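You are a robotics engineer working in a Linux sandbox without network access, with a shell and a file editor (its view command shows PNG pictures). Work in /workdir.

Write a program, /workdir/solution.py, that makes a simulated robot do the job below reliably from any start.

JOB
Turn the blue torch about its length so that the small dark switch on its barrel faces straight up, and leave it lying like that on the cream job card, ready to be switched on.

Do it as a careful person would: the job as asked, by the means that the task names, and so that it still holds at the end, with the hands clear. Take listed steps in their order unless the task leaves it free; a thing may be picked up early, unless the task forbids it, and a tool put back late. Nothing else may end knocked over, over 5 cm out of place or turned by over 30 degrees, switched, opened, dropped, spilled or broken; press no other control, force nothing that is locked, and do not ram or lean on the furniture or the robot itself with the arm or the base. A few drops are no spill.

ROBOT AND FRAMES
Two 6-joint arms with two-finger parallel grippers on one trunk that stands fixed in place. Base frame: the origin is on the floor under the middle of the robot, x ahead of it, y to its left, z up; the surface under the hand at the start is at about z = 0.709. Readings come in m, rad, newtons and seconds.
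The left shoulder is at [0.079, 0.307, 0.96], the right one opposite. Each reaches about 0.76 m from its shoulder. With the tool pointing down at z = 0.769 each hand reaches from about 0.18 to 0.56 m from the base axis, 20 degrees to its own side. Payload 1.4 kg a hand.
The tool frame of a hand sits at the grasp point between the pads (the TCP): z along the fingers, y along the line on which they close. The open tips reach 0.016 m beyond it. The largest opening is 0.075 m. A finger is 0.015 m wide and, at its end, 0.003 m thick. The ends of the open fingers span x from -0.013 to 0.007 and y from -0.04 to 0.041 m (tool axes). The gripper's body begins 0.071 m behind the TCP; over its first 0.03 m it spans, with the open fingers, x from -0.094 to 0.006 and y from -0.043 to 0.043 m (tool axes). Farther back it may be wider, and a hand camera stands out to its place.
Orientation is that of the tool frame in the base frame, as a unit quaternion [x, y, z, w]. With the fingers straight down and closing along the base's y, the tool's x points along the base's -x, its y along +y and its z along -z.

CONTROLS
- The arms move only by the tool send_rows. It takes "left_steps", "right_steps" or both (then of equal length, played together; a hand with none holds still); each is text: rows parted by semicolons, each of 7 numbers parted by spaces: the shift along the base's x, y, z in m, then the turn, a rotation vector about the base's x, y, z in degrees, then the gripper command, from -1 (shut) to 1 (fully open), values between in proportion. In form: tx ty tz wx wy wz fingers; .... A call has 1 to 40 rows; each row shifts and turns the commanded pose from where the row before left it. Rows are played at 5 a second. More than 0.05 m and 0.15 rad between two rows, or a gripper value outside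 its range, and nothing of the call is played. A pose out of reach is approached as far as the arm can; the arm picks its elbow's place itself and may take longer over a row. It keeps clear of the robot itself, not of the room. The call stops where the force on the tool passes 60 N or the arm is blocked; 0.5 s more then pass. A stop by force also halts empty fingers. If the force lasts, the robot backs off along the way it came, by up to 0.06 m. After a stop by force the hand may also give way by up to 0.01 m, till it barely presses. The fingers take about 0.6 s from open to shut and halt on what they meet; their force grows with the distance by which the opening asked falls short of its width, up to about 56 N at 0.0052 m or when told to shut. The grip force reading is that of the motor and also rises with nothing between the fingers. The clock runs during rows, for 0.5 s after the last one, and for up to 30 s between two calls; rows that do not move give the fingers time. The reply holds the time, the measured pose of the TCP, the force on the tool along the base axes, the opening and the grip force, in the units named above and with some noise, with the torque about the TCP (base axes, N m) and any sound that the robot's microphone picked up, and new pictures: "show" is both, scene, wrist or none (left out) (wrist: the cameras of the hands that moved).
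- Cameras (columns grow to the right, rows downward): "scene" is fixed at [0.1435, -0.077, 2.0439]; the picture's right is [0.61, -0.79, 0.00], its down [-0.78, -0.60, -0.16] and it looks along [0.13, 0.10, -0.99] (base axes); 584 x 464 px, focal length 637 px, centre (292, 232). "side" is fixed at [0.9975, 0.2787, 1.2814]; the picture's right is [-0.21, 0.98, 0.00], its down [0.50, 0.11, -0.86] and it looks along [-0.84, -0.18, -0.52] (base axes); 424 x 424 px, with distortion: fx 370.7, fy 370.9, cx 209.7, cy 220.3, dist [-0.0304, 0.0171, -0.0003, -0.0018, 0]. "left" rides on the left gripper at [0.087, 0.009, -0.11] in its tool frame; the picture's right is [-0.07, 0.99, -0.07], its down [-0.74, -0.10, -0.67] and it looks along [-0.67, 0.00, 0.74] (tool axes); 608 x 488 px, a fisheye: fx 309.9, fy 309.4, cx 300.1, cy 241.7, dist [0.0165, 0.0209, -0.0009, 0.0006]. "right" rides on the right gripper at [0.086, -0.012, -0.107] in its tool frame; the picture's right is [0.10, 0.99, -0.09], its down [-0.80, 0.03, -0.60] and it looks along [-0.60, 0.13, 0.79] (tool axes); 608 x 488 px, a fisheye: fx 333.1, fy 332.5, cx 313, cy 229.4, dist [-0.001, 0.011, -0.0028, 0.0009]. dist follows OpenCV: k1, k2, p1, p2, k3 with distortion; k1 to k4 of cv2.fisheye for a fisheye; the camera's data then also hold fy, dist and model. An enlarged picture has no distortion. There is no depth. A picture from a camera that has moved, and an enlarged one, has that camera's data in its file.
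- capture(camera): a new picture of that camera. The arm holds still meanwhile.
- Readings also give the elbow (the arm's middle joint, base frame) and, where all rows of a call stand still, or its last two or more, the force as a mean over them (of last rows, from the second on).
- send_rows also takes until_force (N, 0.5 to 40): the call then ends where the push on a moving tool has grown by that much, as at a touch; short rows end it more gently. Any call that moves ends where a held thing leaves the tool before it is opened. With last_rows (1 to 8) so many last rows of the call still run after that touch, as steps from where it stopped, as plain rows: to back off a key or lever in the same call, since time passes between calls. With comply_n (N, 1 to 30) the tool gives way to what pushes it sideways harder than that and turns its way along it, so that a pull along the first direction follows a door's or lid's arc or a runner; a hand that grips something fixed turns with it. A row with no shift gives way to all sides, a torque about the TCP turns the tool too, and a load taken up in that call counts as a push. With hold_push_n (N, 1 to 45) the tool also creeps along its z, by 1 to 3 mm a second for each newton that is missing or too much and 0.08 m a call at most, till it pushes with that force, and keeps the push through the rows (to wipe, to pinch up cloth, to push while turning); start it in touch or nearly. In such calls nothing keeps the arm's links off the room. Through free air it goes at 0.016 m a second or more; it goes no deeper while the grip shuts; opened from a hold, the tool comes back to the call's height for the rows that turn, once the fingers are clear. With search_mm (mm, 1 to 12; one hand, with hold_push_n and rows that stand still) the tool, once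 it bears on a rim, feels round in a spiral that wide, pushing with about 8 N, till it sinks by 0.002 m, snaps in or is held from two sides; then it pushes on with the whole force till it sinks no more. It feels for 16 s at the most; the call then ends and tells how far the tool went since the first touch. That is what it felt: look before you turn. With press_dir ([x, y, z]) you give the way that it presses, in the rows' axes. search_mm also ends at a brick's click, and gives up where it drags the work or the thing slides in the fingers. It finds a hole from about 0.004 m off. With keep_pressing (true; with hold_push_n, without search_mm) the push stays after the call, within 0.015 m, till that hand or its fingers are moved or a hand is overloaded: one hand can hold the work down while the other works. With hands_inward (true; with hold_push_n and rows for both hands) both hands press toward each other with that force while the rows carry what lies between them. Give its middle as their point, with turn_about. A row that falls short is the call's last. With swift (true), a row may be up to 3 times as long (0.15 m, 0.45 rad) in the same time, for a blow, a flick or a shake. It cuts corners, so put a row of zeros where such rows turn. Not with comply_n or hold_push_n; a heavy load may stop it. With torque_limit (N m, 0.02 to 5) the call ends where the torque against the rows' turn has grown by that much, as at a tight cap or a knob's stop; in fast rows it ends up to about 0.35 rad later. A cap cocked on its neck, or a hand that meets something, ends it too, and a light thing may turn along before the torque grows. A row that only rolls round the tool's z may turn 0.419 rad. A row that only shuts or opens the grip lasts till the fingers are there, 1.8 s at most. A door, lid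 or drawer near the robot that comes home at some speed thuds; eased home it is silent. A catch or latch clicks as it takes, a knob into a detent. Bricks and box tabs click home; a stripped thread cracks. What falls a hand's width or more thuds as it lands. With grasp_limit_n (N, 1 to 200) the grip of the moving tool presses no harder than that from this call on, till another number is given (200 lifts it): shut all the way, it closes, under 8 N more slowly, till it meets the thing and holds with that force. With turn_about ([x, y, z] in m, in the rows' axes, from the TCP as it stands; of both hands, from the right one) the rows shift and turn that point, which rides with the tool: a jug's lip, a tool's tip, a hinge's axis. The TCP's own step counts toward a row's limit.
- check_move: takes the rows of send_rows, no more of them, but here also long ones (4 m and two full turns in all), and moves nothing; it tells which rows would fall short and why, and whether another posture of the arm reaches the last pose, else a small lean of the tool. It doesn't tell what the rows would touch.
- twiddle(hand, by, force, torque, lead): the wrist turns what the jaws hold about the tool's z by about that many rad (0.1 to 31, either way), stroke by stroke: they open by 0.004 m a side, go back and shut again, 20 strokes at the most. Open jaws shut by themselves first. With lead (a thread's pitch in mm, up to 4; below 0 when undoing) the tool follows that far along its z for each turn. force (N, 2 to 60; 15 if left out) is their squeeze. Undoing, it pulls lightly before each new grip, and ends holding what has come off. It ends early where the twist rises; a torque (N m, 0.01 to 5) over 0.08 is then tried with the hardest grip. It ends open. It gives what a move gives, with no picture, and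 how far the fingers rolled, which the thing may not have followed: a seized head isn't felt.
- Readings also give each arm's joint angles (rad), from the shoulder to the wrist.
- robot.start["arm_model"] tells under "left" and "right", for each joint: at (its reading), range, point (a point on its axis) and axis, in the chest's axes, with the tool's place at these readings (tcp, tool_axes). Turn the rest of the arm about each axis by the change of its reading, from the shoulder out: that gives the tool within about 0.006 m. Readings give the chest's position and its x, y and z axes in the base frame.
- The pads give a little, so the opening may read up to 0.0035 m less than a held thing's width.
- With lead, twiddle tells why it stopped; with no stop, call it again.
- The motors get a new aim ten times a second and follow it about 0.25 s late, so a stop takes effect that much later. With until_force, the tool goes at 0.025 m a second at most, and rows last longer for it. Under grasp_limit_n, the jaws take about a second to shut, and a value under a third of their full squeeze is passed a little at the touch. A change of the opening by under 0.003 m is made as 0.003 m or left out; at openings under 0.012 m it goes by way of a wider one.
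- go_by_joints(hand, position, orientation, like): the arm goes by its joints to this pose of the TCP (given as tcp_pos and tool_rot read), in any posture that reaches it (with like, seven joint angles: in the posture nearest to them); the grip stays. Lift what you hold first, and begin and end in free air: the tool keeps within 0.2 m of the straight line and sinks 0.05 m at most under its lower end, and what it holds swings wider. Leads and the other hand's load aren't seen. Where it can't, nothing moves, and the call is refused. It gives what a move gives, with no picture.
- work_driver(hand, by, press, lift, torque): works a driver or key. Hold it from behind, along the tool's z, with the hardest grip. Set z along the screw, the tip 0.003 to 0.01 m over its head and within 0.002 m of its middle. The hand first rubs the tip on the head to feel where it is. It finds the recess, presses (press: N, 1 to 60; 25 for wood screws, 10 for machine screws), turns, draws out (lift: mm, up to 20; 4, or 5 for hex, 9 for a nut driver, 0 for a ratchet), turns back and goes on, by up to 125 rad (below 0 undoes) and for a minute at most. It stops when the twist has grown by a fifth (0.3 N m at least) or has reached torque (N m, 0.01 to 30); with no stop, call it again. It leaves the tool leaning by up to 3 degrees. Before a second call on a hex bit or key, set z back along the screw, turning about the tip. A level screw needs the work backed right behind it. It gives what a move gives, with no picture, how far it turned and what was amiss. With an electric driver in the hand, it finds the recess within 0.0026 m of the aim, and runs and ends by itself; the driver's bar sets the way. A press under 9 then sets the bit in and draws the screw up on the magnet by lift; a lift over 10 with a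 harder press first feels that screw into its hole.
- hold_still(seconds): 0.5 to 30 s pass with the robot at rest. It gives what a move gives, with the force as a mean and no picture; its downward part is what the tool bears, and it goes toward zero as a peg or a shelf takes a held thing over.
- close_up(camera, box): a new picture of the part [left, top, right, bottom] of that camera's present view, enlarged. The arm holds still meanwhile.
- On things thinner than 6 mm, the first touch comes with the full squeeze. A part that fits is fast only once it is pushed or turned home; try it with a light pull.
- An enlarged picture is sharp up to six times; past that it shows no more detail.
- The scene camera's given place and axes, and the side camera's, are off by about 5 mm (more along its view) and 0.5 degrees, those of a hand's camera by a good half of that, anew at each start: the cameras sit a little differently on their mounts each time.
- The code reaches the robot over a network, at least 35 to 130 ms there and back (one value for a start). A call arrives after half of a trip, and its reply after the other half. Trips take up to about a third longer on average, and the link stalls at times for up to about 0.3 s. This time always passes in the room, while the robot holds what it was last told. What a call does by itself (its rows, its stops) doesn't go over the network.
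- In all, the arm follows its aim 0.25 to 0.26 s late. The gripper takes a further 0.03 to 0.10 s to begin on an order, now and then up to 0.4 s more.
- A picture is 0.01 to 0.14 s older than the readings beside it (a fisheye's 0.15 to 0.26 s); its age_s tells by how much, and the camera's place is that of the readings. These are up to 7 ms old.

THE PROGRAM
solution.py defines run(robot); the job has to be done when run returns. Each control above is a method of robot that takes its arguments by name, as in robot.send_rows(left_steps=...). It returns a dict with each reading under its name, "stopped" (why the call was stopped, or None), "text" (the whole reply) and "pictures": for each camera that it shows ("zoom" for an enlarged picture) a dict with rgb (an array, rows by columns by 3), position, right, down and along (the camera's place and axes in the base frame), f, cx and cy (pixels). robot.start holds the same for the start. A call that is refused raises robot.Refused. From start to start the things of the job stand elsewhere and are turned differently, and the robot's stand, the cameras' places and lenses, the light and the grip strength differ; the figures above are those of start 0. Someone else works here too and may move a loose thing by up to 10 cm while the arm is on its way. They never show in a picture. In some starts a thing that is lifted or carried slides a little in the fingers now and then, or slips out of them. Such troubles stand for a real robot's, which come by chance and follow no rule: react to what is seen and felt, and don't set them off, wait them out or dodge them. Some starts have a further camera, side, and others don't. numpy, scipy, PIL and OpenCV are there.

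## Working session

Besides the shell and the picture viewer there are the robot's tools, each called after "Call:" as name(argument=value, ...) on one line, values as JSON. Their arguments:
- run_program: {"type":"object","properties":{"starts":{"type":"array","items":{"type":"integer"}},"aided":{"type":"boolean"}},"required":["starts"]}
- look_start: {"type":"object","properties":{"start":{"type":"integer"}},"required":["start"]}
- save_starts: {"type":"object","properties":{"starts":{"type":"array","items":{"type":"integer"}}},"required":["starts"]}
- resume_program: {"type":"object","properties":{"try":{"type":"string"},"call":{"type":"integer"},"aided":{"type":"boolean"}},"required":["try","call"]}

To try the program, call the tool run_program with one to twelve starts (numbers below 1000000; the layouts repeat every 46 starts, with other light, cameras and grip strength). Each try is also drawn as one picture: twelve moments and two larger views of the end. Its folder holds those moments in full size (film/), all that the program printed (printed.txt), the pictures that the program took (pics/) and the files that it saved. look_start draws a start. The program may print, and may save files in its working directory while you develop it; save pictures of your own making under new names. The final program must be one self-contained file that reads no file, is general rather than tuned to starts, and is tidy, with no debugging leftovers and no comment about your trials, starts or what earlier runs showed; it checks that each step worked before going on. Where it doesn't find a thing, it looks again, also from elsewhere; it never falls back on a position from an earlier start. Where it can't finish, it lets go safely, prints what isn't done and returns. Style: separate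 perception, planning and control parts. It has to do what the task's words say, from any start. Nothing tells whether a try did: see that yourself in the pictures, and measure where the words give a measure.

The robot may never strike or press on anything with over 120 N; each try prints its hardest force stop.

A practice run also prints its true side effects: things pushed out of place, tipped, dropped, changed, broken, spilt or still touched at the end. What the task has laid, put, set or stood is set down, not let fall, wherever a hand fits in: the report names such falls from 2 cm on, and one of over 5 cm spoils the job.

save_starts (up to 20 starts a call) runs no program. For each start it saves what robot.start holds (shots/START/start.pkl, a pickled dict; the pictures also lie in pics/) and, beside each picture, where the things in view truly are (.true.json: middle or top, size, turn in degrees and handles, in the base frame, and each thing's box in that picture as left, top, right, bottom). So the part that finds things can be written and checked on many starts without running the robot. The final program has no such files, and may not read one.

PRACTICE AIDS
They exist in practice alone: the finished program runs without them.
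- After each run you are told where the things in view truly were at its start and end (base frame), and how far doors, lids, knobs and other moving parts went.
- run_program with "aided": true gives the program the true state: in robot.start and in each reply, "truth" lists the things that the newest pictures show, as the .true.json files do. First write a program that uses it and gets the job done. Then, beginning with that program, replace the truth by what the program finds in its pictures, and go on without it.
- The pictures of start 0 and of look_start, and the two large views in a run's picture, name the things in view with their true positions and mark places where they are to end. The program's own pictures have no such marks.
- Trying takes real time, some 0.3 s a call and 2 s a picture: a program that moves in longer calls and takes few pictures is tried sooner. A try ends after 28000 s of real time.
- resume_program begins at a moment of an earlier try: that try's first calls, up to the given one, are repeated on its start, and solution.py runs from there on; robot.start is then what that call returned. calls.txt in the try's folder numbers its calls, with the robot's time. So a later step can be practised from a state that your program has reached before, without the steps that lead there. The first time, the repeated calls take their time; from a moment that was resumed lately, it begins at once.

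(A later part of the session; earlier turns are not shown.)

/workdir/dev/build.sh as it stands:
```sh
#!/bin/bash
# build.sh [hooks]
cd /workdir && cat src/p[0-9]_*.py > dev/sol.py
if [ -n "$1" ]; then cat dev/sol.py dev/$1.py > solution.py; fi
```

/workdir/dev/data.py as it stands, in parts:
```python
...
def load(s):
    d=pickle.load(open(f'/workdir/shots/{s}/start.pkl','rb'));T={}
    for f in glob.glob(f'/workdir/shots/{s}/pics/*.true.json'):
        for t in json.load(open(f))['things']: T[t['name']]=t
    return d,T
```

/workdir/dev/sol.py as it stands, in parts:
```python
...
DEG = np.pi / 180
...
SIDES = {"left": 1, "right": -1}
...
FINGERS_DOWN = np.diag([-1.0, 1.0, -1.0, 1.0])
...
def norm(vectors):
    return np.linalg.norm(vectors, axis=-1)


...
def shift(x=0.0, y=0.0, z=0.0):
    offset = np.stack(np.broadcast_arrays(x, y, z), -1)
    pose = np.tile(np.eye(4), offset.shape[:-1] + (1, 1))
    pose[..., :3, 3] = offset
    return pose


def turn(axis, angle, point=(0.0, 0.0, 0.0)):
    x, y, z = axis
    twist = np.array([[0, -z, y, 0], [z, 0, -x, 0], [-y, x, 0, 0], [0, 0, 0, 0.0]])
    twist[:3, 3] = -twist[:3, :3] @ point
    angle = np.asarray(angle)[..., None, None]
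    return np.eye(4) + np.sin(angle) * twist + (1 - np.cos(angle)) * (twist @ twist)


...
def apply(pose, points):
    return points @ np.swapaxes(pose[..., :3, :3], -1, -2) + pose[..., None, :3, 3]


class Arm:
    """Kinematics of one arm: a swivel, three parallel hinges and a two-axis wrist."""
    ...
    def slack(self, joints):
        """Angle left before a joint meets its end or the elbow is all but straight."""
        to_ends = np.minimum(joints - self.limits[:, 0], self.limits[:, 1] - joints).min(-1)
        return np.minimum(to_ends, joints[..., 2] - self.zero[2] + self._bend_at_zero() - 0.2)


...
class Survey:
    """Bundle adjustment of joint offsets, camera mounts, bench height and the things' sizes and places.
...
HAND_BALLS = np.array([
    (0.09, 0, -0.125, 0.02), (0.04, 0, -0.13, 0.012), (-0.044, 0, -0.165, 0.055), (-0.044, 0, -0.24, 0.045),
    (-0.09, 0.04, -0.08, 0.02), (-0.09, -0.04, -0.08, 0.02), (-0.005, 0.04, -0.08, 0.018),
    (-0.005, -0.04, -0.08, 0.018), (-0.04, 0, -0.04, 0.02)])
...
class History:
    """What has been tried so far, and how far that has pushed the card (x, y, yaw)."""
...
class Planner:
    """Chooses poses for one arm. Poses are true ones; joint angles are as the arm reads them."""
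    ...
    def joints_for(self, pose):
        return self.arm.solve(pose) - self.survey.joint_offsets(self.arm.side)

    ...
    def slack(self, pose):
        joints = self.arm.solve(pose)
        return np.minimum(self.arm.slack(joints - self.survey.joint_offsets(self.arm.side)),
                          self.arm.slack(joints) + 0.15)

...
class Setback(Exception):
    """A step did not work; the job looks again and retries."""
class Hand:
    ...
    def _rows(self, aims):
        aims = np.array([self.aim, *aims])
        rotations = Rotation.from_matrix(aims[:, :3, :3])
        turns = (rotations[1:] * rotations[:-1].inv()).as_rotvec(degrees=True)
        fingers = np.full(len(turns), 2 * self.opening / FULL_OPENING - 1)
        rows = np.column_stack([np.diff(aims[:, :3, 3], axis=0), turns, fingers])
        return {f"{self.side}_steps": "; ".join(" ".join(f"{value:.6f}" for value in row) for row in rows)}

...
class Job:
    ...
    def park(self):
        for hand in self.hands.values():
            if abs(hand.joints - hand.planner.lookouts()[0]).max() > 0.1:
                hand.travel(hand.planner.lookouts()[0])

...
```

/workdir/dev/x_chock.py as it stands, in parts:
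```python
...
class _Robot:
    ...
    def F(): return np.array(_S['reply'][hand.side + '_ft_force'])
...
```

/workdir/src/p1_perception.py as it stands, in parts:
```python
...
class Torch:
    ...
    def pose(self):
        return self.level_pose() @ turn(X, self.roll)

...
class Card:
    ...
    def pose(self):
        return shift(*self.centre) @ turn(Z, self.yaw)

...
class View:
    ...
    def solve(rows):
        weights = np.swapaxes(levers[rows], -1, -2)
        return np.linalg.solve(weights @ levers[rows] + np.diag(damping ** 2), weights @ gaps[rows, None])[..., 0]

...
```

View /workdir/runs/026_start25/film.png

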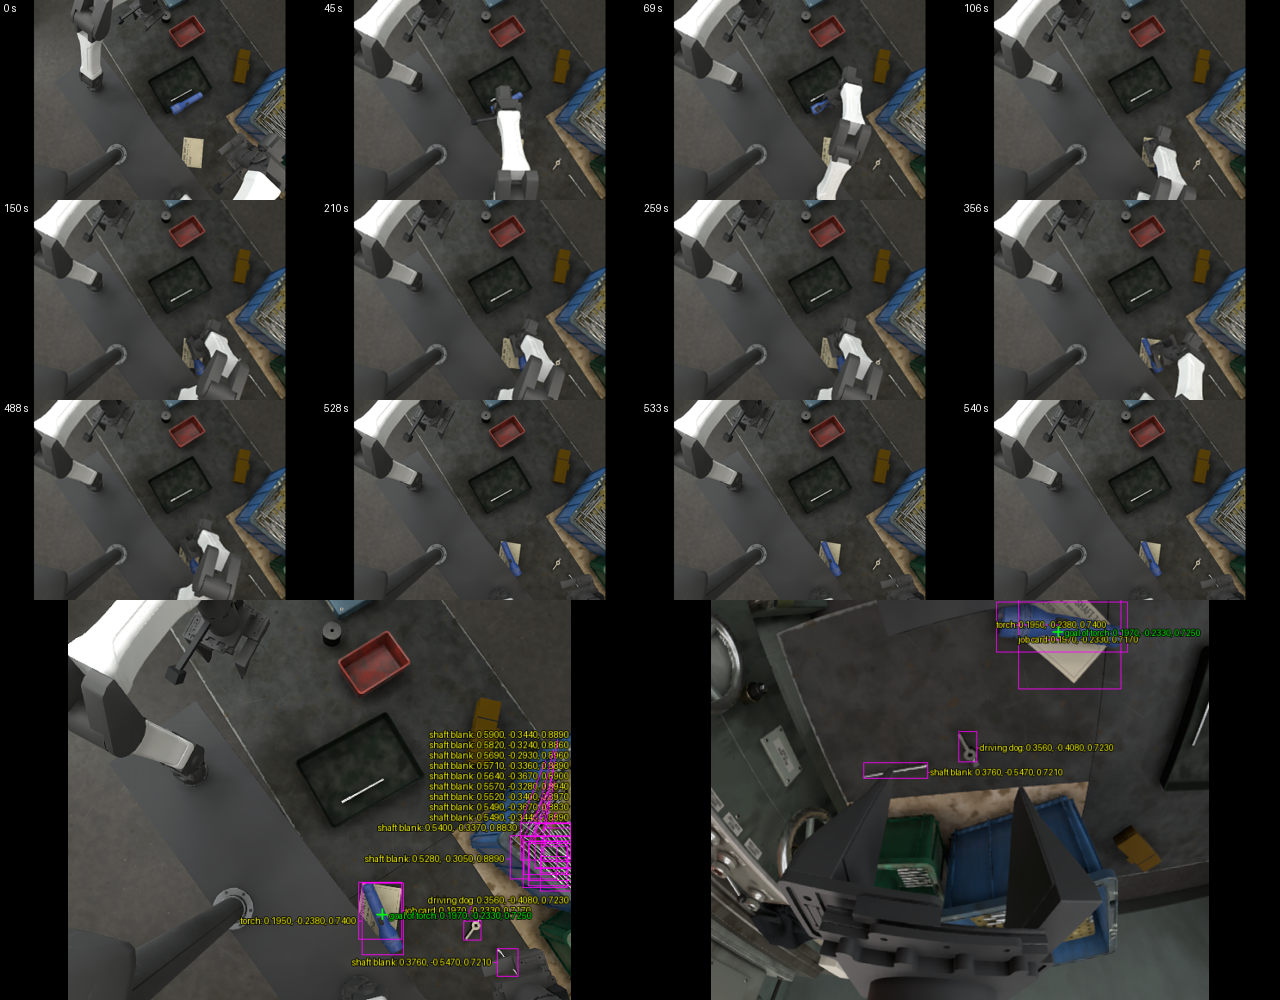

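```bash
cd /workdir/dev; grep -E "^grasp|place edge|check_move|Setback" ../runs/026_start25/printed.txt | cut -c1-130 | uniq -c -w 60| sed -n 8,34p; echo; grep -v -E "settle|  add|hold \[0. 0. 0.\]|card True|relax" ../runs/026_start0/printed.txt | cut -c1-140 | sed -n 12,75p
```

```text
      1 grasp right pitch -10 lean 0 flip False at 0.46 cost 15.2 open True
      1   place edge -1 cost 15.3 [ 0.233 -0.24   0.735] yaw 87.2 pitch 2.0 roll -1.0 
     11    ! check_move None ["right hand would fall short: row 2 (row 2: the arm would meet the robot's body; short by 0.079 m and 0.0 ra
      3    ! check_move None ["right hand would fall short: row 1, 2 (row 1: the arm would meet the robot's body; short by 0.003 m and 0.0
      1 grasp right pitch 14 lean 18 flip False at 0.46 cost 30.0 open True
      1   place edge None cost 29.6 [ 0.212 -0.227  0.734] yaw 76.2 pitch 3.0 roll -18.0 
      1    ! check_move None ["right hand would fall short: row 2 (row 2: the arm would meet the robot's body; short by 0.082 m and 0.035 
      1 grasp right pitch 14 lean 18 flip False at 0.46 cost 29.9 open True
      1   place edge None cost 29.7 [ 0.212 -0.228  0.734] yaw 76.9 pitch 3.0 roll -18.0 
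      1 grasp right pitch 2 lean 18 flip False at 0.46 cost 30.0 open True
      1   place edge None cost 29.5 [ 0.209 -0.228  0.734] yaw 76.2 pitch 3.0 roll -18.0 
      1    ! check_move None ["right hand would fall short: row 2 (row 2: the arm would meet the robot's body; short by 0.008 m and 0.0 ra
      1 grasp right pitch -10 lean 18 flip False at 0.46 cost 30.3 open True
      1   place edge None cost 29.4 [ 0.204 -0.232  0.734] yaw 77.7 pitch 3.0 roll -18.0 
      1 grasp right pitch -10 lean 18 flip False at 0.46 cost 30.6 open True
      1   place edge None cost 29.4 [ 0.203 -0.235  0.734] yaw 76.7 pitch 3.0 roll -18.0 
      9    ! check_move None ["right hand would fall short: row 2 (row 2: the arm would meet the robot's body; short by 0.02 m and 0.0 rad
      1 Setback: no grasp on the torch is within reach.
     13    ! check_move None ["right hand would fall short: row 2 (row 2: the arm would meet the robot's body; short by 0.011 m and 0.0 ra
      1 Setback: no grasp on the torch is within reach.
     13    ! check_move None ["right hand would fall short: row 2 (row 2: the arm would meet the robot's body; short by 0.011 m and 0.0 ra
      1 Setback: no grasp on the torch is within reach.
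     13    ! check_move None ["right hand would fall short: row 2 (row 2: the arm would meet the robot's body; short by 0.011 m and 0.0 ra
      1 Setback: no grasp on the torch is within reach.
     13    ! check_move None ["right hand would fall short: row 2 (row 2: the arm would meet the robot's body; short by 0.011 m and 0.0 ra
      1 Setback: no grasp on the torch is within reach.
     13    ! check_move None ["right hand would fall short: row 2 (row 2: the arm would meet the robot's body; short by 0.011 m and 0.0 ra

  place edge None cost 27.4 [ 0.265 -0.188  0.725] yaw 32.9 pitch 3.0 roll 18.0 
[92] v13 right torch [ 0.264 -0.186  0.771] yaw 32.7 pitch 1.5 roll 17.7 | err [-12.   -0.2  -6.9] 0.7 tilt 2 unseen sc 0.85
      creep [-0.4 -0.4  1.1] F [-0.8, -0.2, 0.5] w 0.0275 [0.715, 0.761]
      creep [ 2.3  1.4 31.6] F [-3.2, -0.6, 12.1] w 0.0275 [0.709, 0.751]
[116] v14 right torch [ 0.265 -0.19   0.721] yaw 32.3 pitch 2.2 roll 21.0 | err [-11.9   1.5  -8.5] 0.3 tilt 0  sc 0.97
grasp right pitch -10 lean 18 flip False at 0.46 cost 3.9 open True
[119] v15 right torch [ 0.262 -0.191  0.723] yaw 31.7 pitch 2.5 roll 19.7 | err [-15.5   0.9  -7.1] -0.3 tilt 0  sc 0.99
[123] v16 right torch [ 0.262 -0.189  0.723] yaw 32.0 pitch 3.0 roll 18.3 | err [-15.5   2.6  -6.7] 0.0 tilt 0  sc 0.83
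      creep [-0.2  0.3  1.8] F [-2.1, -1.3, 8.6] w 0.0403 [0.709, 0.751]
      shut 0.172 L F [0.0, -0.6, 6.1] w 0.0265
   ! send_rows stopped in row 3 (right hand): the held thing left the tool; the commanded pose is now the measured one ['stopped in row 3 (r
Setback: the right arm stopped: stopped in row 3 (right hand): the held thing left the tool; the commanded pose is now the measured one.
[153] v17 scene torch [ 0.253 -0.183  0.711] yaw 33.4 pitch 3.2 roll 27.7 | err [ -9.1  -0.8 -19.1] 0.4 tilt 0  sc 0.83
grasp right pitch -10 lean 18 flip False at 0.46 cost 4.6 open True
[158] v18 right torch [ 0.246 -0.179  0.723] yaw 32.9 pitch 2.3 roll 20.0 | err [-16.3   2.5  -7. ] -0.1 tilt 0  sc 0.99
[162] v19 right torch [ 0.246 -0.18   0.723] yaw 33.1 pitch 3.0 roll 19.1 | err [-15.9   2.3  -6.6] 0.1 tilt 0  sc 0.94
      creep [-0.5  0.2  1.7] F [-0.2, -1.8, 8.1] w 0.0400 [0.709, 0.751]
      shut 0.172 L F [0.8, -1.7, 5.4] w 0.0265
[183] v20 right torch [ 0.242 -0.178  0.74 ] yaw 34.5 pitch 5.8 roll 18.3 | err [-17.3   2.5  -8. ] 1.5 tilt 1  sc 0.80
      hold [ 4.9 -3.   3.3] aside 1.5 turn [-0.6 -3.5  0.1]
  place edge 1 cost 6.3 [ 0.258 -0.162  0.726] yaw -49.2 pitch 2.0 roll 1.7 
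   ! send_rows stopped in row 5 (right hand): the held thing left the tool; the commanded pose is now the measured one ['stopped in row 5 (r
Setback: the right arm stopped: stopped in row 5 (right hand): the held thing left the tool; the commanded pose is now the measured one.
[209] v21 scene torch [ 0.261 -0.164  0.706] yaw -19.0 pitch 2.5 roll 22.4 | err [ -7.5  -1.3 -23.5] 0.0 tilt 0  sc 0.80
      v21 scene card False [ 0.244 -0.184  0.707] 173.8 | err [-16.9  -9.3  -2.2]
      v22 side card False [ 0.244 -0.184  0.707] 173.8 | err [-16.9  -9.3  -2.2]
      v23 right card False [ 0.244 -0.184  0.707] 173.8 | err [-16.9  -9.3  -2.2]
grasp right pitch -10 lean 18 flip False at 0.46 cost 8.5 open True
[217] v25 right torch [ 0.257 -0.16   0.72 ] yaw -20.1 pitch 1.2 roll 20.2 | err [-11.1   3.1  -9.8] -1.1 tilt 0  sc 0.94
[221] v26 right torch [ 0.257 -0.16   0.721] yaw -20.0 pitch 2.0 roll 19.4 | err [-10.7   3.5  -9.1] -1.0 tilt 0  sc 0.78
      creep [0.3 2.  2.2] F [-2.1, -1.3, 10.3] w 0.0401 [0.709, 0.751]
      shut 0.172 L F [-2.3, -0.4, 7.4] w 0.0265
[244] v27 right torch [ 0.259 -0.157  0.74 ] yaw -19.7 pitch 4.3 roll 19.3 | err [-12.4   3.6  -8.2] 1.3 tilt 1  sc 0.80
  place edge 1 cost 3.6 [ 0.262 -0.163  0.726] yaw -50.2 pitch 2.0 roll 1.7 
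[255] v28 right torch [ 0.264 -0.159  0.743] yaw -50.3 pitch 3.5 roll 2.7 | err [-11.7   1.2  -8.7] -0.3 tilt 16  sc 0.82
      creep [-0.2  0.3  1.5] F [-0.7, -0.7, 1.3] w 0.0265 [0.704, 0.76]
      drag [-2.4 -1.4  1. ] F [-1.4, 1.5, 1.4] w 0.0265 tilt 16
[283] v29 right torch [ 0.253 -0.171  0.721] yaw -50.5 pitch 1.0 roll 21.2 | err [-10.8  -0.7  -8.9] -0.5 tilt 0  sc 0.95
grasp right pitch -10 lean 0 flip False at 0.46 cost 12.6 open True
[286] v30 right torch [ 0.253 -0.17   0.721] yaw -50.4 pitch 0.9 roll 21.0 | err [-10.7   0.4  -9.2] -0.4 tilt 0  sc 0.95
[293] v31 right torch [ 0.253 -0.169  0.721] yaw -50.3 pitch 1.9 roll 20.8 | err [-11.3   1.1  -8.6] -0.3 tilt 0  sc 0.92
      creep [-1.4 -0.8 -0.1] F [-0.1, 0.9, 1.1] w 0.0400 [0.709, 0.751]
      shut 0.177 L F [1.4, 0.4, 2.1] w 0.0272
[307] v32 right torch [ 0.255 -0.171  0.723] yaw -49.8 pitch 2.4 roll 20.6 | err [-11.2   1.1  -7.5] 0.2 tilt 0  sc 0.76
      hold [-3.2  7.9 19.2] aside 1.0 turn [-2.3  0.3 -0.7]
  place edge 1 cost 14.0 [ 0.247 -0.162  0.726] yaw -51.0 pitch 2.0 roll 1.3 
[315] v33 right torch [ 0.249 -0.161  0.745] yaw -49.6 pitch -2.4 roll 1.8 | err [-15.1  -0.4  -7.1] -0.6 tilt 19  sc 0.90
   ! send_rows stopped in row 4 (right hand): the held thing left the tool; the commanded pose is now the measured one ['stopped in row 4 (r
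Setback: the right arm stopped: stopped in row 4 (right hand): the held thing left the tool; the commanded pose is now the measured one.
[346] v34 scene torch [ 0.27  -0.184  0.702] yaw -36.2 pitch 2.0 roll 22.6 | err [ -7.5  -2.2 -27.8] 0.8 tilt 0  sc 0.90
      v34 scene card False [ 0.241 -0.185  0.707] 171.9 | err [-14.6   0.9  -2.2]
      v35 side card False [ 0.241 -0.185  0.707] 171.9 | err [-14.6   0.9  -2.2]
      v36 right card False [ 0.241 -0.185  0.707] 171.9 | err [-14.6   0.9  -2.2]
      v37 scene card False [ 0.241 -0.185  0.707] 171.9 | err [-14.6   0.9  -2.2]
      v38 right card False [ 0.241 -0.185  0.707] 171.9 | err [-14.6   0.9  -2.2]
grasp right pitch -10 lean 18 flip False at 0.46 cost 8.6 open True
[362] v40 right torch [ 0.268 -0.179  0.718] yaw -38.1 pitch -0.7 roll 21.4 | err [ -9.1   2.5 -11.6] -1.1 tilt 0  sc 0.93
[366] v41 right torch [ 0.267 -0.179  0.72 ] yaw -37.6 pitch 0.8 roll 20.1 | err [-10.    2.7  -9.6] -0.6 tilt 0  sc 0.88
      creep [1.2 4.5 2.3] F [-1.7, -0.3, 10.6] w 0.0407 [0.709, 0.751]
      shut 0.172 L F [-0.4, -0.9, 6.7] w 0.0265
[392] v42 right torch [ 0.271 -0.172  0.723] yaw -39.4 pitch 1.7 roll 19.7 | err [-8.7  3.1 -8.3] -0.4 tilt 0  sc 0.79
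      hold [ 0.9 -4.7 20. ] aside 1.9 turn [-2.5  1.4  1.3]
  place edge 1 cost 5.5 [ 0.25  -0.151  0.726] yaw -49.3 pitch 2.0 roll 1.3 
[399] v43 right torch [ 0.25  -0.152  0.748] yaw -48.7 pitch 2.9 roll 0.0 | err [-12.6   1.2  -7.6] -0.7 tilt 18  sc 0.81
```

```bash
cd /workdir/dev; grep -E "^survey|^   right" ../runs/02[2-6]_start0/printed.txt | cut -c9-170; grep -c "left the tool'" ../runs/0*_start0/printed.txt | grep -v ":0";  grep -c "Setback.*left the tool\|Trying.*left the tool" ../runs/0*_start*/printed.txt | grep -v ":0" | cut -c9-; grep -A14 "v31 right torch" ../runs/026_start0/printed.txt | cut -c1-150;  grep -A10 "v41 right torch" ../runs/026_start0/printed.txt | cut -c1-150; python - <<'E'
import pickle,cv2,numpy as np
L=pickle.load(open('/workdir/runs/026_start0/log.pkl','rb'))
V=L['views']
im=[V[i]['picture']['rgb'][:,:,::-1] for i in (27,32,33,42)]
cv2.imwrite('/workdir/dev/c.png',np.vstack([np.hstack(im[:2]),np.hstack(im[2:])]))
E
```

```text
022_start0/printed.txt:survey bench 0.7025 L 0.1560 [0.1444 0.103 ] | err card [-2.5 -2.4 -6.5] size [1.4 2. ] L 1.000
022_start0/printed.txt:survey bench 0.7073 L 0.1537 [0.1429 0.1016] | err card [-10.5  -0.3  -1.7] size [-0.1  0.6] L 0.986
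022_start0/printed.txt:   right [ 0.9 -0.2  0.3  2.1  2.4 -1.1] [ 1.7 -1.7  0.1] [-0.1 -0.  -0.1]
023_start0/printed.txt:survey bench 0.7025 L 0.1559 [0.1444 0.103 ] | err card [-2.6 -2.4 -6.5] size [1.4 2. ] L 1.000
023_start0/printed.txt:survey bench 0.7071 L 0.1540 [0.1429 0.1016] | err card [-10.2  -0.3  -1.9] size [-0.1  0.6] L 0.987
023_start0/printed.txt:   right [ 0.9 -0.1  0.2  2.2  2.4 -1.1] [ 1.8 -1.8  0.1] [-0.1 -0.  -0.1]
024_start0/printed.txt:survey bench 0.7025 L 0.1560 [0.1444 0.103 ] | err card [-2.5 -2.4 -6.5] size [1.4 2. ] L 1.000
024_start0/printed.txt:survey bench 0.7066 L 0.1540 [0.143  0.1016] | err card [-10.2  -0.7  -2.4] size [-0.   0.6] L 0.987
024_start0/printed.txt:   right [ 0.9 -0.1  0.2  2.1  2.5 -1.1] [ 1.6 -2.   0.2] [-0.1 -0.  -0.1]
026_start0/printed.txt:survey bench 0.7025 L 0.1560 [0.1444 0.103 ] | err card [-2.6 -2.4 -6.5] size [1.4 2. ] L 1.000
026_start0/printed.txt:survey bench 0.7068 L 0.1540 [0.1429 0.1016] | err card [-10.4  -0.2  -2.2] size [-0.1  0.6] L 0.987
026_start0/printed.txt:   right [ 0.9 -0.1  0.3  2.1  2.4 -1.1] [ 1.6 -1.8  0.1] [-0.1 -0.  -0.1]
019_start0/printed.txt:1
022_start0/printed.txt:2
022_start22/printed.txt:2
023_start0/printed.txt:2
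024_start0/printed.txt:4
025_start11/printed.txt:2
025_start13/printed.txt:3
026_start0/printed.txt:3
026_start16/printed.txt:1
026_start20/printed.txt:1
[293] v31 right torch [ 0.253 -0.169  0.721] yaw -50.3 pitch 1.9 roll 20.8 | err [-11.3   1.1  -8.6] -0.3 tilt 0  sc 0.92
      settle [-0.5  1.1  0.4] F [2.1, -0.3, 0.9] w 0.0400
      creep [-1.4 -0.8 -0.1] F [-0.1, 0.9, 1.1] w 0.0400 [0.709, 0.751]
      shut 0.177 L F [1.4, 0.4, 2.1] w 0.0272
      settle [ 1.1 -0.3  1.1] F [1.2, 0.2, -2.7] w 0.0252
[307] v32 right torch [ 0.255 -0.171  0.723] yaw -49.8 pitch 2.4 roll 20.6 | err [-11.2   1.1  -7.5] 0.2 tilt 0  sc 0.76
      v32 right card True [ 0.244 -0.185  0.707] 172.0 | err [-11.8   0.2  -2.2]
      hold [-3.2  7.9 19.2] aside 1.0 turn [-2.3  0.3 -0.7]
  place edge 1 cost 14.0 [ 0.247 -0.162  0.726] yaw -51.0 pitch 2.0 roll 1.3 
[315] v33 right torch [ 0.249 -0.161  0.745] yaw -49.6 pitch -2.4 roll 1.8 | err [-15.1  -0.4  -7.1] -0.6 tilt 19  sc 0.90
      v33 right card True [ 0.241 -0.185  0.707] 171.9 | err [-15.6  -0.1  -2.2]
      hold [0. 0. 0.] aside 1.0 turn [0. 0. 0.]
   ! send_rows stopped in row 4 (right hand): the held thing left the tool; the commanded pose is now the measured one ['stopped in row 4 (right hand)
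Setback: the right arm stopped: stopped in row 4 (right hand): the held thing left the tool; the commanded pose is now the measured one.
[346] v34 scene torch [ 0.27  -0.184  0.702] yaw -36.2 pitch 2.0 roll 22.6 | err [ -7.5  -2.2 -27.8] 0.8 tilt 0  sc 0.90
[366] v41 right torch [ 0.267 -0.179  0.72 ] yaw -37.6 pitch 0.8 roll 20.1 | err [-10.    2.7  -9.6] -0.6 tilt 0  sc 0.88
      settle [-0.3 -0.3 -0.6] F [-1.2, 0.2, 0.1] w 0.0407
      creep [1.2 4.5 2.3] F [-1.7, -0.3, 10.6] w 0.0407 [0.709, 0.751]
      shut 0.172 L F [-0.4, -0.9, 6.7] w 0.0265
      settle [-0.6 -2.1 -2.4] F [1.2, -0.8, -3.7] w 0.0261
[392] v42 right torch [ 0.271 -0.172  0.723] yaw -39.4 pitch 1.7 roll 19.7 | err [-8.7  3.1 -8.3] -0.4 tilt 0  sc 0.79
      v42 right card True [ 0.248 -0.175  0.707] 173.7 | err [-9.9  1.4 -2.2]
      hold [ 0.9 -4.7 20. ] aside 1.9 turn [-2.5  1.4  1.3]
  place edge 1 cost 5.5 [ 0.25  -0.151  0.726] yaw -49.3 pitch 2.0 roll 1.3 
[399] v43 right torch [ 0.25  -0.152  0.748] yaw -48.7 pitch 2.9 roll 0.0 | err [-12.6   1.2  -7.6] -0.7 tilt 18  sc 0.81
      v43 right card True [ 0.245 -0.175  0.707] 173.9 | err [-13.    0.6  -2.2]
```

View /workdir/dev/c.png

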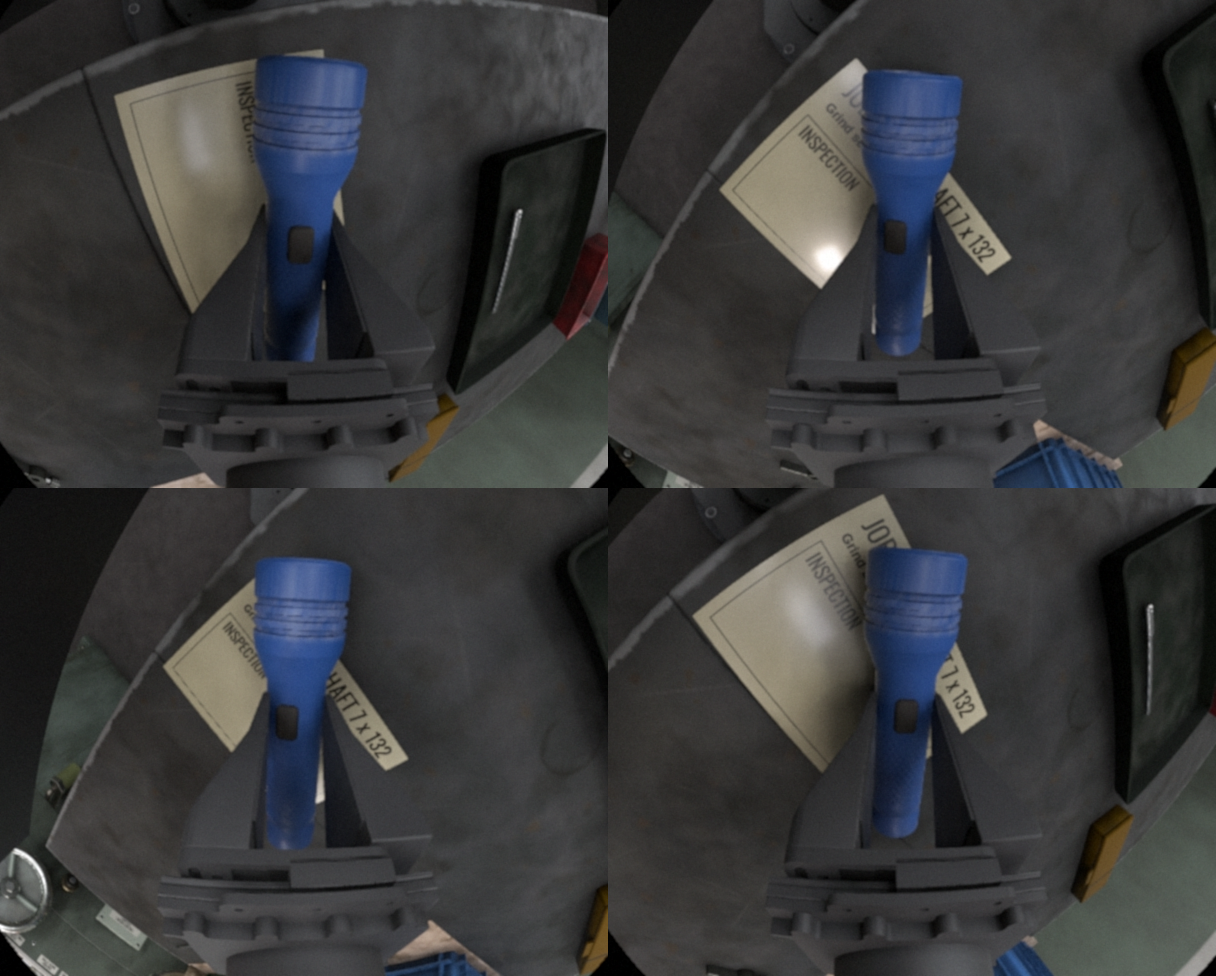

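```bash
cd /workdir/dev; cat > t_pick.py <<'E'
import sys,re,glob
for run in sys.argv[1:]:
  for f in sorted(glob.glob(f'/workdir/runs/{run}_start*/printed.txt'),key=lambda f:int(re.search(r'start(\d+)',f)[1])):
    L=open(f).read().split('\n');o=[];b=None
    for i,l in enumerate(L):
        if l.startswith('survey'): m=re.search(r'err card \[(.*?)\]',l);b=m and float(m[1].split()[2])
        if l.startswith('grasp'): g=l.split()
        if l.startswith('['): m=re.search(r'err \[(.*?)\]',l);ez=m and float(m[1].split()[2])
        if l.startswith('      creep'): c=l
        if l.startswith('      shut'):
            z=float(re.search(r'creep \[(.*?)\]',c)[1].split()[2]);F=eval(re.search(r'F (\[.*?\])',c)[1]);F2=eval(re.search(r'F (\[.*?\])',l)[1])
            o.append(f"{'L' if g[5]!='0' else 'u'}({ez:.0f}|{z:.1f},{F[2]:.0f},{F2[2]:.0f})")
    print(re.search(r'start(\d+)',f)[1],'bench',b,*o[:8])
E
python t_pick.py 025 026
```

```text
1 bench -0.6 u(3|-1.2,1,2) L(-2|0.0,1,1) L(-3|-0.4,1,1) L(-4|0.1,1,2)
3 bench -2.2 u(-4|-0.1,1,1) L(-5|1.5,1,3) L(-5|0.7,2,2) L(-7|-0.2,1,3) L(-4|0.0,2,2) L(-4|0.5,2,0) L(-5|0.6,1,2)
4 bench -1.7 u(-2|1.4,1,3) L(-7|0.9,1,3)
5 bench -2.2 u(-6|0.8,2,1) L(-6|-0.2,2,2)
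6 bench -5.0 u(-8|-0.3,2,3) L(-5|-0.4,1,2)
8 bench -0.1 u(-4|-0.4,1,3) L(-6|0.0,1,1)
9 bench -2.8 u(-4|-0.4,2,2) L(-7|0.3,2,2) L(-5|0.4,2,3)
10 bench -1.5 u(-2|-0.8,1,-0) L(-5|0.7,2,2)
11 bench -2.5 u(-2|0.3,2,2) u(-3|1.3,-0,2) L(1|-0.3,2,2) L(0|0.4,2,2) L(0|0.1,1,2) L(-1|-0.0,3,2) u(-2|0.4,1,3) L(-2|1.5,2,3)
12 bench -2.9 u(-2|0.5,2,2) L(-8|0.7,1,3)
13 bench -1.2 u(-6|5.6,4,4) u(-5|1.4,2,3) L(-3|1.5,2,0) L(-3|1.0,1,2) L(-2|-1.1,1,-0) L(-2|1.4,-0,1) L(-2|0.1,-1,-0)
14 bench -6.9 L(-7|0.4,-1,0) L(-11|-2.6,0,0) u(-8|1.3,1,2) u(-10|-4.3,1,0) u(-2|-4.4,2,0) u(-9|-2.7,1,1) L(-10|1.2,0,0) u(-9|-0.8,1,0)
0 bench -2.2 u(-3|0.3,2,2) L(-7|1.8,9,6) L(-7|1.7,8,5) L(-9|2.2,10,7) u(-9|-0.1,1,2) L(-10|2.3,11,7) u(-8|1.3,2,2) L(-7|1.7,9,8)
14 bench -3.5 L(-3|0.6,2,1) L(-11|0.5,1,1) L(-10|0.8,2,0) L(-10|-0.6,0,2)
15 bench -1.3 u(-1|3.9,5,4) L(-5|-0.0,2,0)
16 bench -6.7 u(-9|0.3,2,-0) u(-6|0.4,2,2) L(-7|0.3,1,1) L(-8|-0.2,1,1) L(-10|-1.4,2,1) L(-8|-0.1,2,2) L(-8|0.6,2,2)
17 bench 0.6 u(1|1.4,3,3) L(-4|-0.0,2,0) L(-3|0.4,1,1)
18 bench -1.1 u(0|0.1,1,2) L(-4|0.0,2,2)
19 bench -0.2 u(-2|-1.0,2,1) L(-5|-0.8,-0,1)
20 bench -1.3 L(1|2.9,3,2) L(-6|-0.2,1,1) L(-6|-0.1,2,1)
22 bench -2.6 u(-2|1.1,1,2) L(-3|0.8,2,0) L(-2|0.1,2,2) L(-3|-2.6,0,1)
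23 bench -4.5 u(-5|0.6,2,1) L(-8|2.2,2,2)
25 bench -3.2 u(-3|-1.1,1,1) L(-5|0.1,1,1) u(-6|1.0,2,1) u(-6|0.7,1,2) L(-5|0.8,1,1) L(-5|-0.2,2,2) L(-5|0.6,2,0) L(-5|0.3,1,1)
26 bench -2.7 u(2|-0.5,0,1) L(-2|-1.0,1,2) L(-3|0.4,1,2) L(-3|1.3,-1,-0)
```

```bash
cd /workdir/dev; cat > t_fz.py <<'E'
import sys,pickle,glob,re,numpy as np
free=[]
for f in sorted(glob.glob('/workdir/runs/02[56]_start*/log.pkl')):
    L=pickle.load(open(f,'rb'));M=L['moves'];name=re.search(r'(\d+)_start(\d+)',f).groups()
    i=0;shown=0
    while i<len(M):
        if 'creep' in M[i]['by']:
            j=i
            while j<len(M) and 'creep' in M[j]['by']: j+=1
            nxt=M[j]['by'] if j<len(M) else []
            Fz=np.array([m['F'][2] for m in M[i-1:j]]);z=np.array([m['pose'][2,3] for m in M[i-1:j]])
            if 'relax' in nxt:
                k=np.flatnonzero(z-z[-1]>0.004)
                free+= [Fz[n]-np.median(Fz[:n]) for n in k if n>0]
                if shown<(3 if name[1]=='25' else 1):
                    c=[m.get('card') for m in M[i-1:j]][-6:]
                    print(*name,'lay',' '.join(f"{(a-z[-1])*1e3:.1f}:{b:.0f}" for a,b in zip(z[-6:],Fz[-6:])),'med %.1f'%np.median(Fz[:-3]),c[0] and [int(round(1e3*np.linalg.norm(np.subtract(x['centre'],c[0]['centre'])[:2]))) for x in c]);shown+=1
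            elif 'drag' in nxt:
                free+= [Fz[n]-np.median(Fz[:n]) for n in range(1,len(Fz)-1)]
            elif name==('026','0') and shown<4:
                print(*name,'pick',' '.join(f"{(a-z[-1])*1e3:.1f}:{b:.0f}" for a,b in zip(z[-8:],Fz[-8:])));shown+=1
            i=j
        else: i+=1
print(len(free),np.round(np.sort(free)[-25:],1))
E
python t_fz.py
```

```text
025 1 lay 12.3:0 7.0:1 4.4:-0 0.8:2 0.5:4 0.0:8 med -0.4 None
025 10 lay 12.0:-1 7.9:0 4.5:-1 0.6:1 0.3:4 0.0:7 med -1.0 None
025 11 lay 8.0:-0 5.8:-1 1.5:-2 0.7:1 0.5:2 0.0:6 med -0.8 None
025 12 lay 7.6:0 4.7:-0 0.5:1 0.4:2 0.1:4 0.0:6 med -0.1 None
025 13 lay 1.1:-0 1.9:-1 2.1:-1 1.1:0 0.5:0 0.0:2 med -0.6 None
025 3 lay 13.2:0 9.1:1 5.7:0 0.8:1 0.6:5 0.0:10 med 0.2 None
025 4 lay 16.4:-1 12.0:-2 6.7:-1 2.0:-1 0.3:0 0.0:7 med -1.1 None
025 5 lay 8.4:0 4.7:-2 2.9:-2 -0.3:-1 -0.0:-0 0.0:0 med -1.6 None
025 6 lay 7.1:-1 4.8:-0 1.2:-0 -0.3:0 -0.1:0 0.0:1 med -1.0 None
025 8 lay 11.1:-0 8.8:-0 5.3:0 1.6:-1 0.5:2 0.0:4 med -0.3 None
025 9 lay 12.7:-0 8.0:0 4.8:0 0.7:-0 0.3:3 0.0:9 med -0.1 None
026 0 pick 23.8:1 21.9:2 13.3:2 10.9:1 9.5:1 2.1:1 0.0:2
026 0 pick 4.8:2 0.8:2 0.7:4 0.4:6 0.3:6 0.1:7 0.0:7 0.0:9
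026 0 pick 5.1:2 1.5:2 0.5:3 0.5:4 0.4:6 0.2:6 0.1:8 0.0:8
026 0 pick 5.0:2 0.8:4 0.9:4 0.6:6 0.3:7 0.3:8 0.3:10 0.0:10
026 14 lay 5.7:-2 3.0:-2 2.5:-4 1.5:-4 0.4:-3 0.0:-2 med -1.2 [0, 0, 0, 0, 0, 0]
026 15 lay 8.0:0 6.4:0 2.5:-0 1.0:2 0.8:5 0.0:9 med -0.4 [0, 0, 0, 0, 0, 0]
026 16 lay 13.2:-0 9.3:-1 4.5:-2 1.3:-1 0.5:4 0.0:13 med -0.8 [0, 0, 0, 0, 0, 0]
026 17 lay 15.1:-0 11.0:0 6.8:-0 3.3:0 0.7:2 0.0:7 med 0.0 [0, 0, 0, 0, 0, 0]
026 18 lay 12.9:-0 9.4:-1 5.6:-1 1.9:-1 1.3:3 0.0:9 med -0.9 [0, 0, 0, 0, 0, 0]
026 19 lay 9.7:-1 5.4:0 2.5:-1 -0.7:-1 -0.4:-1 0.0:0 med -0.9 [0, 0, 0, 0, 0, 0]
026 20 lay 7.2:-0 4.3:0 1.1:-0 1.2:-1 0.4:-1 0.0:-1 med -0.1 [0, 0, 0, 1, 3, 1]
026 22 lay 5.7:1 4.6:-0 -0.8:-1 -0.6:1 -0.3:-0 0.0:2 med -0.2 [0, 0, 1, 2, 2, 3]
026 23 lay 6.1:-1 2.5:-1 0.2:-0 0.4:-1 0.6:-2 0.0:0 med 0.0 [0, 0, 1, 0, 0, 1]
026 25 lay 11.3:-0 8.8:-1 6.9:-0 3.1:0 0.9:2 0.0:8 med -1.1 [0, 0, 0, 0, 1, 4]
026 25 lay 13.0:-2 8.6:-2 6.6:-1 1.5:-1 0.3:1 0.0:7 med -1.8 [0, 0, 0, 0, 0, 1]
026 25 lay 14.3:-2 11.0:-2 7.2:-0 2.4:-0 0.3:2 0.0:9 med -1.9 [0, 0, 0, 0, 0, 2]
026 26 lay 8.9:-1 5.8:0 0.3:0 0.4:1 0.4:3 0.0:3 med 0.5 [0, 0, 0, 0, 0, 0]
494 [3.9 4.  4.  4.  4.1 4.1 4.2 4.2 4.2 4.2 4.2 4.3 4.3 4.4 4.6 4.7 4.7 4.7
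 4.8 4.9 5.  5.1 5.2 5.6 5.6]
```

```bash
cd /workdir/dev; grep -m3 -A0 "check_move" ../runs/026_start25/calls.txt | cut -c1-300; cat > x_room.py <<'E'

import pickle
def run(robot):
    job = Job(robot); job.survey.values['bench'] = np.array([0.6]); job.park()
    rng = np.random.default_rng(1); out = []
    for side, n, ylim in (('right', 650, (-0.33, 0.12)), ('left', 200, (-0.3, -0.05))):
        h = job.hands[side]; P = h.planner; N = 40000
        x, y, z = rng.uniform([0.15, ylim[0], 0.70], [0.33, ylim[1], 0.9], (N, 3)).T
        poses = shift(x, y, z) @ turn(Z, rng.uniform(-np.pi, np.pi, N)) @ turn(X, rng.choice([-18, 0, 18], N) * DEG) @ turn(Y, -rng.uniform(-10, 45, N) * DEG) @ FINGERS_DOWN
        room = P.room(poses)
        poses = poses[(P.slack(poses) > 0.05) & (room > -0.005) & (room < (0.045 if side == 'right' else 0.1))][:n]
        for p in poses:
            via = p.copy(); via[:3, 3] += [0.08, 0, 0.03] if side == 'right' else [0.05, 0.15, 0.03]
            r = robot.check_move(**h._rows(h.arm.pose(P.joints_for(np.array([via, p])))))
            out.append((side, p, r.get(f'{side} hand would fall short')))
    pickle.dump(dict(out=out, start=robot.start), open('room.pkl', 'wb'))
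    print(len(out), sum(o[2] is not None for o in out))
E
./build.sh x_room
```

```text
18 52.5 s check_move
--
38 76.6 s check_move
--
75 129.0 s check_move
```

Call:
run_program(starts=[20], aided=true)

```text
start 20: the program ran to its end; ended at 93 s after 852 calls; force stops 0; side effects: none; picture: runs/027_start20/film.png
truly, at the start (base frame, m): torch middle [0.723, 0.043, 0.83], turned 174.0 degrees; job card middle [0.586, -0.043, 0.804], turned -178.0 degrees
truly, at the end (base frame, m): torch middle [0.723, 0.043, 0.83], turned 174.0 degrees; job card middle [0.586, -0.043, 0.804], turned -178.0 degrees
850 233
```

```bash
cd /workdir/dev; cat > t_room.py <<'E'
import pickle,re
from sol import *
np.set_printoptions(precision=3,suppress=True,linewidth=200)
D=pickle.load(open('/workdir/runs/027_start20/room.pkl','rb'));st=D['start']
arms={h:Arm(st,h) for h in SIDES};sv=Survey(arms,0.6)
print(arms['right'].points,arms['right'].limits.T, arms['right'].wrist, arms['right'].tool[:3,3])
for side in ('right','left'):
    P=Planner(arms[side],sv,History())
    O=[o for o in D['out'] if o[0]==side];T=np.array([o[1] for o in O]);bad=np.array([o[2] is not None for o in O])
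    print(side,len(O),Counter(re.sub(r'short by.*','',o[2]) for o in O if o[2]))
    room=P.room(T)
    for a in np.arange(-0.005,0.045 if side=='right' else .1,0.005 if side=='right' else .02):
        k=(room>=a)&(room<a+(0.005 if side=='right' else .02));print(f'{a:.3f} {bad[k].sum()}/{k.sum()}',end=' | ')
    print()
E
python t_room.py
```

```text
[[ 0.06  -0.3    0.919]
 [ 0.076 -0.287  0.96 ]
 [ 0.106 -0.262  1.221]
 [ 0.297 -0.101  1.249]
 [ 0.328 -0.075  1.176]
 [ 0.298 -0.101  1.14 ]] [[-2.583 -1.536  0.035 -1.536  0.035 -2.059]
 [ 3.019  2.059  3.054  1.536  3.107  2.059]] [ 0.298 -0.101  1.175] [ 0.255 -0.101  1.009]
right 650 Counter({"row 2 (row 2: the arm would meet the robot's body; ": 140, 'row 1, 2 (row 1: joint 6 at its end (1 is at the shoulder); ': 35, 'row 1, 2 (row 1: joint 4 at its end (1 is at the shoulder); ': 4, 'row 1 (row 1: joint 4 at its end (1 is at the shoulder); ': 4, 'row 1 (row 1: joint 6 at its end (1 is at the shoulder); ': 3, 'row 1, 2 (row 1: joint 4, 6 at its end (1 is at the shoulder); ': 1})
-0.005 35/60 | 0.000 34/63 | 0.005 30/58 | 0.010 24/77 | 0.015 13/51 | 0.020 17/78 | 0.025 14/72 | 0.030 7/48 | 0.035 8/68 | 0.040 5/75 | 
left 200 Counter({"row 2 (row 2: the arm would meet the robot's body; ": 29, 'row 1, 2 (row 1: joint 6 at its end (1 is at the shoulder); ': 12, 'row 1, 2 (row 1: joint 4, 6 at its end (1 is at the shoulder); ': 3, 'row 1, 2 (row 1: joint 4 at its end (1 is at the shoulder); ': 2})
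-0.005 28/50 | 0.015 10/51 | 0.035 3/46 | 0.055 3/26 | 0.075 1/23 | 0.095 1/4 | 
```

```bash
cd /workdir/dev; cat >> t_room.py <<'E'
from scipy.optimize import minimize
R=[]
for side in ('right','left'):
    O=[o for o in D['out'] if o[0]==side and (o[2] is None or 'body' in o[2])];T=np.array([o[1] for o in O]);bad=np.array([o[2] is not None for o in O])
    A=arms[side];c=apply(T,HAND_BALLS[:,:3]);x,y,z=np.moveaxis(c,-1,0);b=A.points[0]
    terms=np.stack([np.maximum(x-b[0]-.095,z-A.points[1,2]+.095),np.hypot(x-b[0],y-b[1])-.07,x-b[0]],-1)-HAND_BALLS[:,3:]
    f=terms.reshape(len(T),-1);k=f.argmin(1)
    for kk in np.unique(k):
        m=k==kk;print(side,'ball',kk//3,['beam','shoulder','behind'][kk%3],'n',m.sum(),'bad',bad[m].sum(),'bad rooms',np.round(np.sort(f[m&bad].min(1))[::-1][:12]*1e3).astype(int),'good from',np.round(np.sort(f[m&~bad].min(1))[:5]*1e3).astype(int))
    q=A.solve(T)
    for i in np.flatnonzero(bad&(f.min(1)>0.024)):print('   ',T[i,:3,3],q[i].round(2),k[i]//3,k[i]%3,O[i][2].split('short by')[1][:22])
E
python t_room.py | tail -n +13
```

```text
right ball 0 shoulder n 30 bad 6 bad rooms [21  8  7  3  1 -3] good from [-4 -3  0  1 13]
right ball 0 behind n 46 bad 10 bad rooms [15 11 10 10  9  8  6  4  3 -2] good from [-4 -3 -3 -2 -2]
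right ball 2 beam n 26 bad 0 bad rooms [] good from [ 0  5  7  9 12]
right ball 2 shoulder n 2 bad 0 bad rooms [] good from [23 24]
right ball 3 beam n 6 bad 0 bad rooms [] good from [15 18 34 34 39]
right ball 3 shoulder n 13 bad 2 bad rooms [-2 -5] good from [-3  3  7 11 11]
right ball 3 behind n 13 bad 3 bad rooms [16  2  0] good from [-1  5 10 12 13]
right ball 4 beam n 84 bad 22 bad rooms [28 23 18 14 14 14 10  5  4  4  2  0] good from [-2  6  9 12 12]
right ball 4 shoulder n 2 bad 1 bad rooms [0] good from [44]
right ball 4 behind n 7 bad 2 bad rooms [36 12] good from [ 0  6 20 21 40]
right ball 5 beam n 8 bad 2 bad rooms [41 -1] good from [15 18 32 40 42]
right ball 5 shoulder n 1 bad 0 bad rooms [] good from [36]
right ball 6 beam n 60 bad 26 bad rooms [26 21 19 19 14 13 13 13 11 11 10 10] good from [ 2  5 11 12 15]
right ball 6 shoulder n 6 bad 2 bad rooms [6 5] good from [-3 12 30 37]
right ball 7 beam n 35 bad 9 bad rooms [28 21 18 13  6  6  1  1 -1] good from [ 5 19 20 21 21]
right ball 7 shoulder n 3 bad 3 bad rooms [28  8 -2] good from []
right ball 8 beam n 59 bad 37 bad rooms [42 39 34 30 29 29 29 27 27 25 23 23] good from [13 19 25 25 25]
    [ 0.161 -0.041  0.871] [ 0.91 -0.03  2.38  0.56  0.85 -1.23] 8 0  0.015 m and 0.0 rad; 
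    [ 0.189 -0.042  0.861] [ 1.12 -0.05  2.39  0.36  1.61  0.08] 8 0  0.012 m and 0.0 rad; 
    [ 0.199 -0.048  0.861] [ 0.96 -0.05  2.4   0.39  1.22 -0.68] 8 0  0.011 m and 0.0 rad; 
    [ 0.187 -0.077  0.856] [0.78 0.23 2.14 1.04 1.4  1.94] 8 0  0.021 m and 0.0 rad; 
    [ 0.168 -0.094  0.871] [ 0.86 -0.15  2.42  0.74  1.02 -1.33] 4 2  0.015 m and 0.0 rad; 
    [0.173 0.109 0.864] [ 1.29  0.56  1.55  0.79  1.39 -0.64] 8 0  0.028 m and 0.0 rad; 
    [ 0.2   -0.036  0.859] [ 0.99  0.    2.35  0.39  1.25 -0.65] 8 0  0.01 m and 0.0 rad; n
    [ 0.19  -0.18   0.822] [ 0.67  0.27  2.28  0.86  1.36 -0.55] 6 0  0.017 m and 0.0 rad; 
    [ 0.2   -0.216  0.837] [0.28 0.07 2.42 0.97 1.58 1.53] 5 0  0.01 m and 0.0 rad; n
    [ 0.193 -0.288  0.848] [ 0.15 -0.1   2.5   0.98  1.87  1.26] 7 1  0.014 m and 0.0 rad; 
    [ 0.2   -0.014  0.844] [ 0.94  0.38  1.95  0.78  1.05 -0.85] 8 0  0.011 m and 0.0 rad; 
    [ 0.178 -0.187  0.857] [0.89 0.13 2.27 1.23 1.93 2.  ] 8 0  0.022 m and 0.0 rad; 
    [ 0.174 -0.151  0.824] [0.85 0.2  2.31 1.   1.75 1.83] 8 0  0.031 m and 0.0 rad; 
    [ 0.201 -0.084  0.791] [ 0.77  0.44  2.16  0.76  0.98 -1.39] 4 0  0.004 m and 0.0 rad; 
    [ 0.18  -0.013  0.832] [0.98 0.26 2.19 0.68 1.47 1.79] 7 0  0.023 m and 0.0 rad; 
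    [0.162 0.03  0.859] [ 1.05  0.37  1.94  0.71  0.91 -0.85] 8 0  0.009 m and 0.0 rad; 
left ball 0 beam n 65 bad 1 bad rooms [2] good from [-1  1  1  4  6]
left ball 0 behind n 20 bad 7 bad rooms [13 11 11 10  3  2 -2] good from [0 4 5 5 6]
left ball 2 beam n 3 bad 0 bad rooms [] good from [15 32 39]
left ball 3 beam n 3 bad 0 bad rooms [] good from [25 42 98]
left ball 3 behind n 3 bad 1 bad rooms [-4] good from [ 2 10]
left ball 4 beam n 1 bad 1 bad rooms [5] good from []
left ball 5 beam n 28 bad 3 bad rooms [4 4 3] good from [ 4 19 19 21 22]
left ball 5 behind n 3 bad 1 bad rooms [24] good from [19 58]
left ball 6 beam n 7 bad 0 bad rooms [] good from [26 33 39 57 83]
left ball 7 beam n 26 bad 7 bad rooms [18 15 10 10  9  3 -1] good from [11 16 20 30 30]
left ball 7 behind n 1 bad 0 bad rooms [] good from [45]
left ball 8 beam n 23 bad 8 bad rooms [22 17 16 16 10  3 -1 -2] good from [10 26 31 33 36]
    [ 0.196 -0.2    0.862] [ 1.38  0.75  1.3   0.66  1.61 -0.75] 5 2  0.035 m and 0.0 rad; 
```

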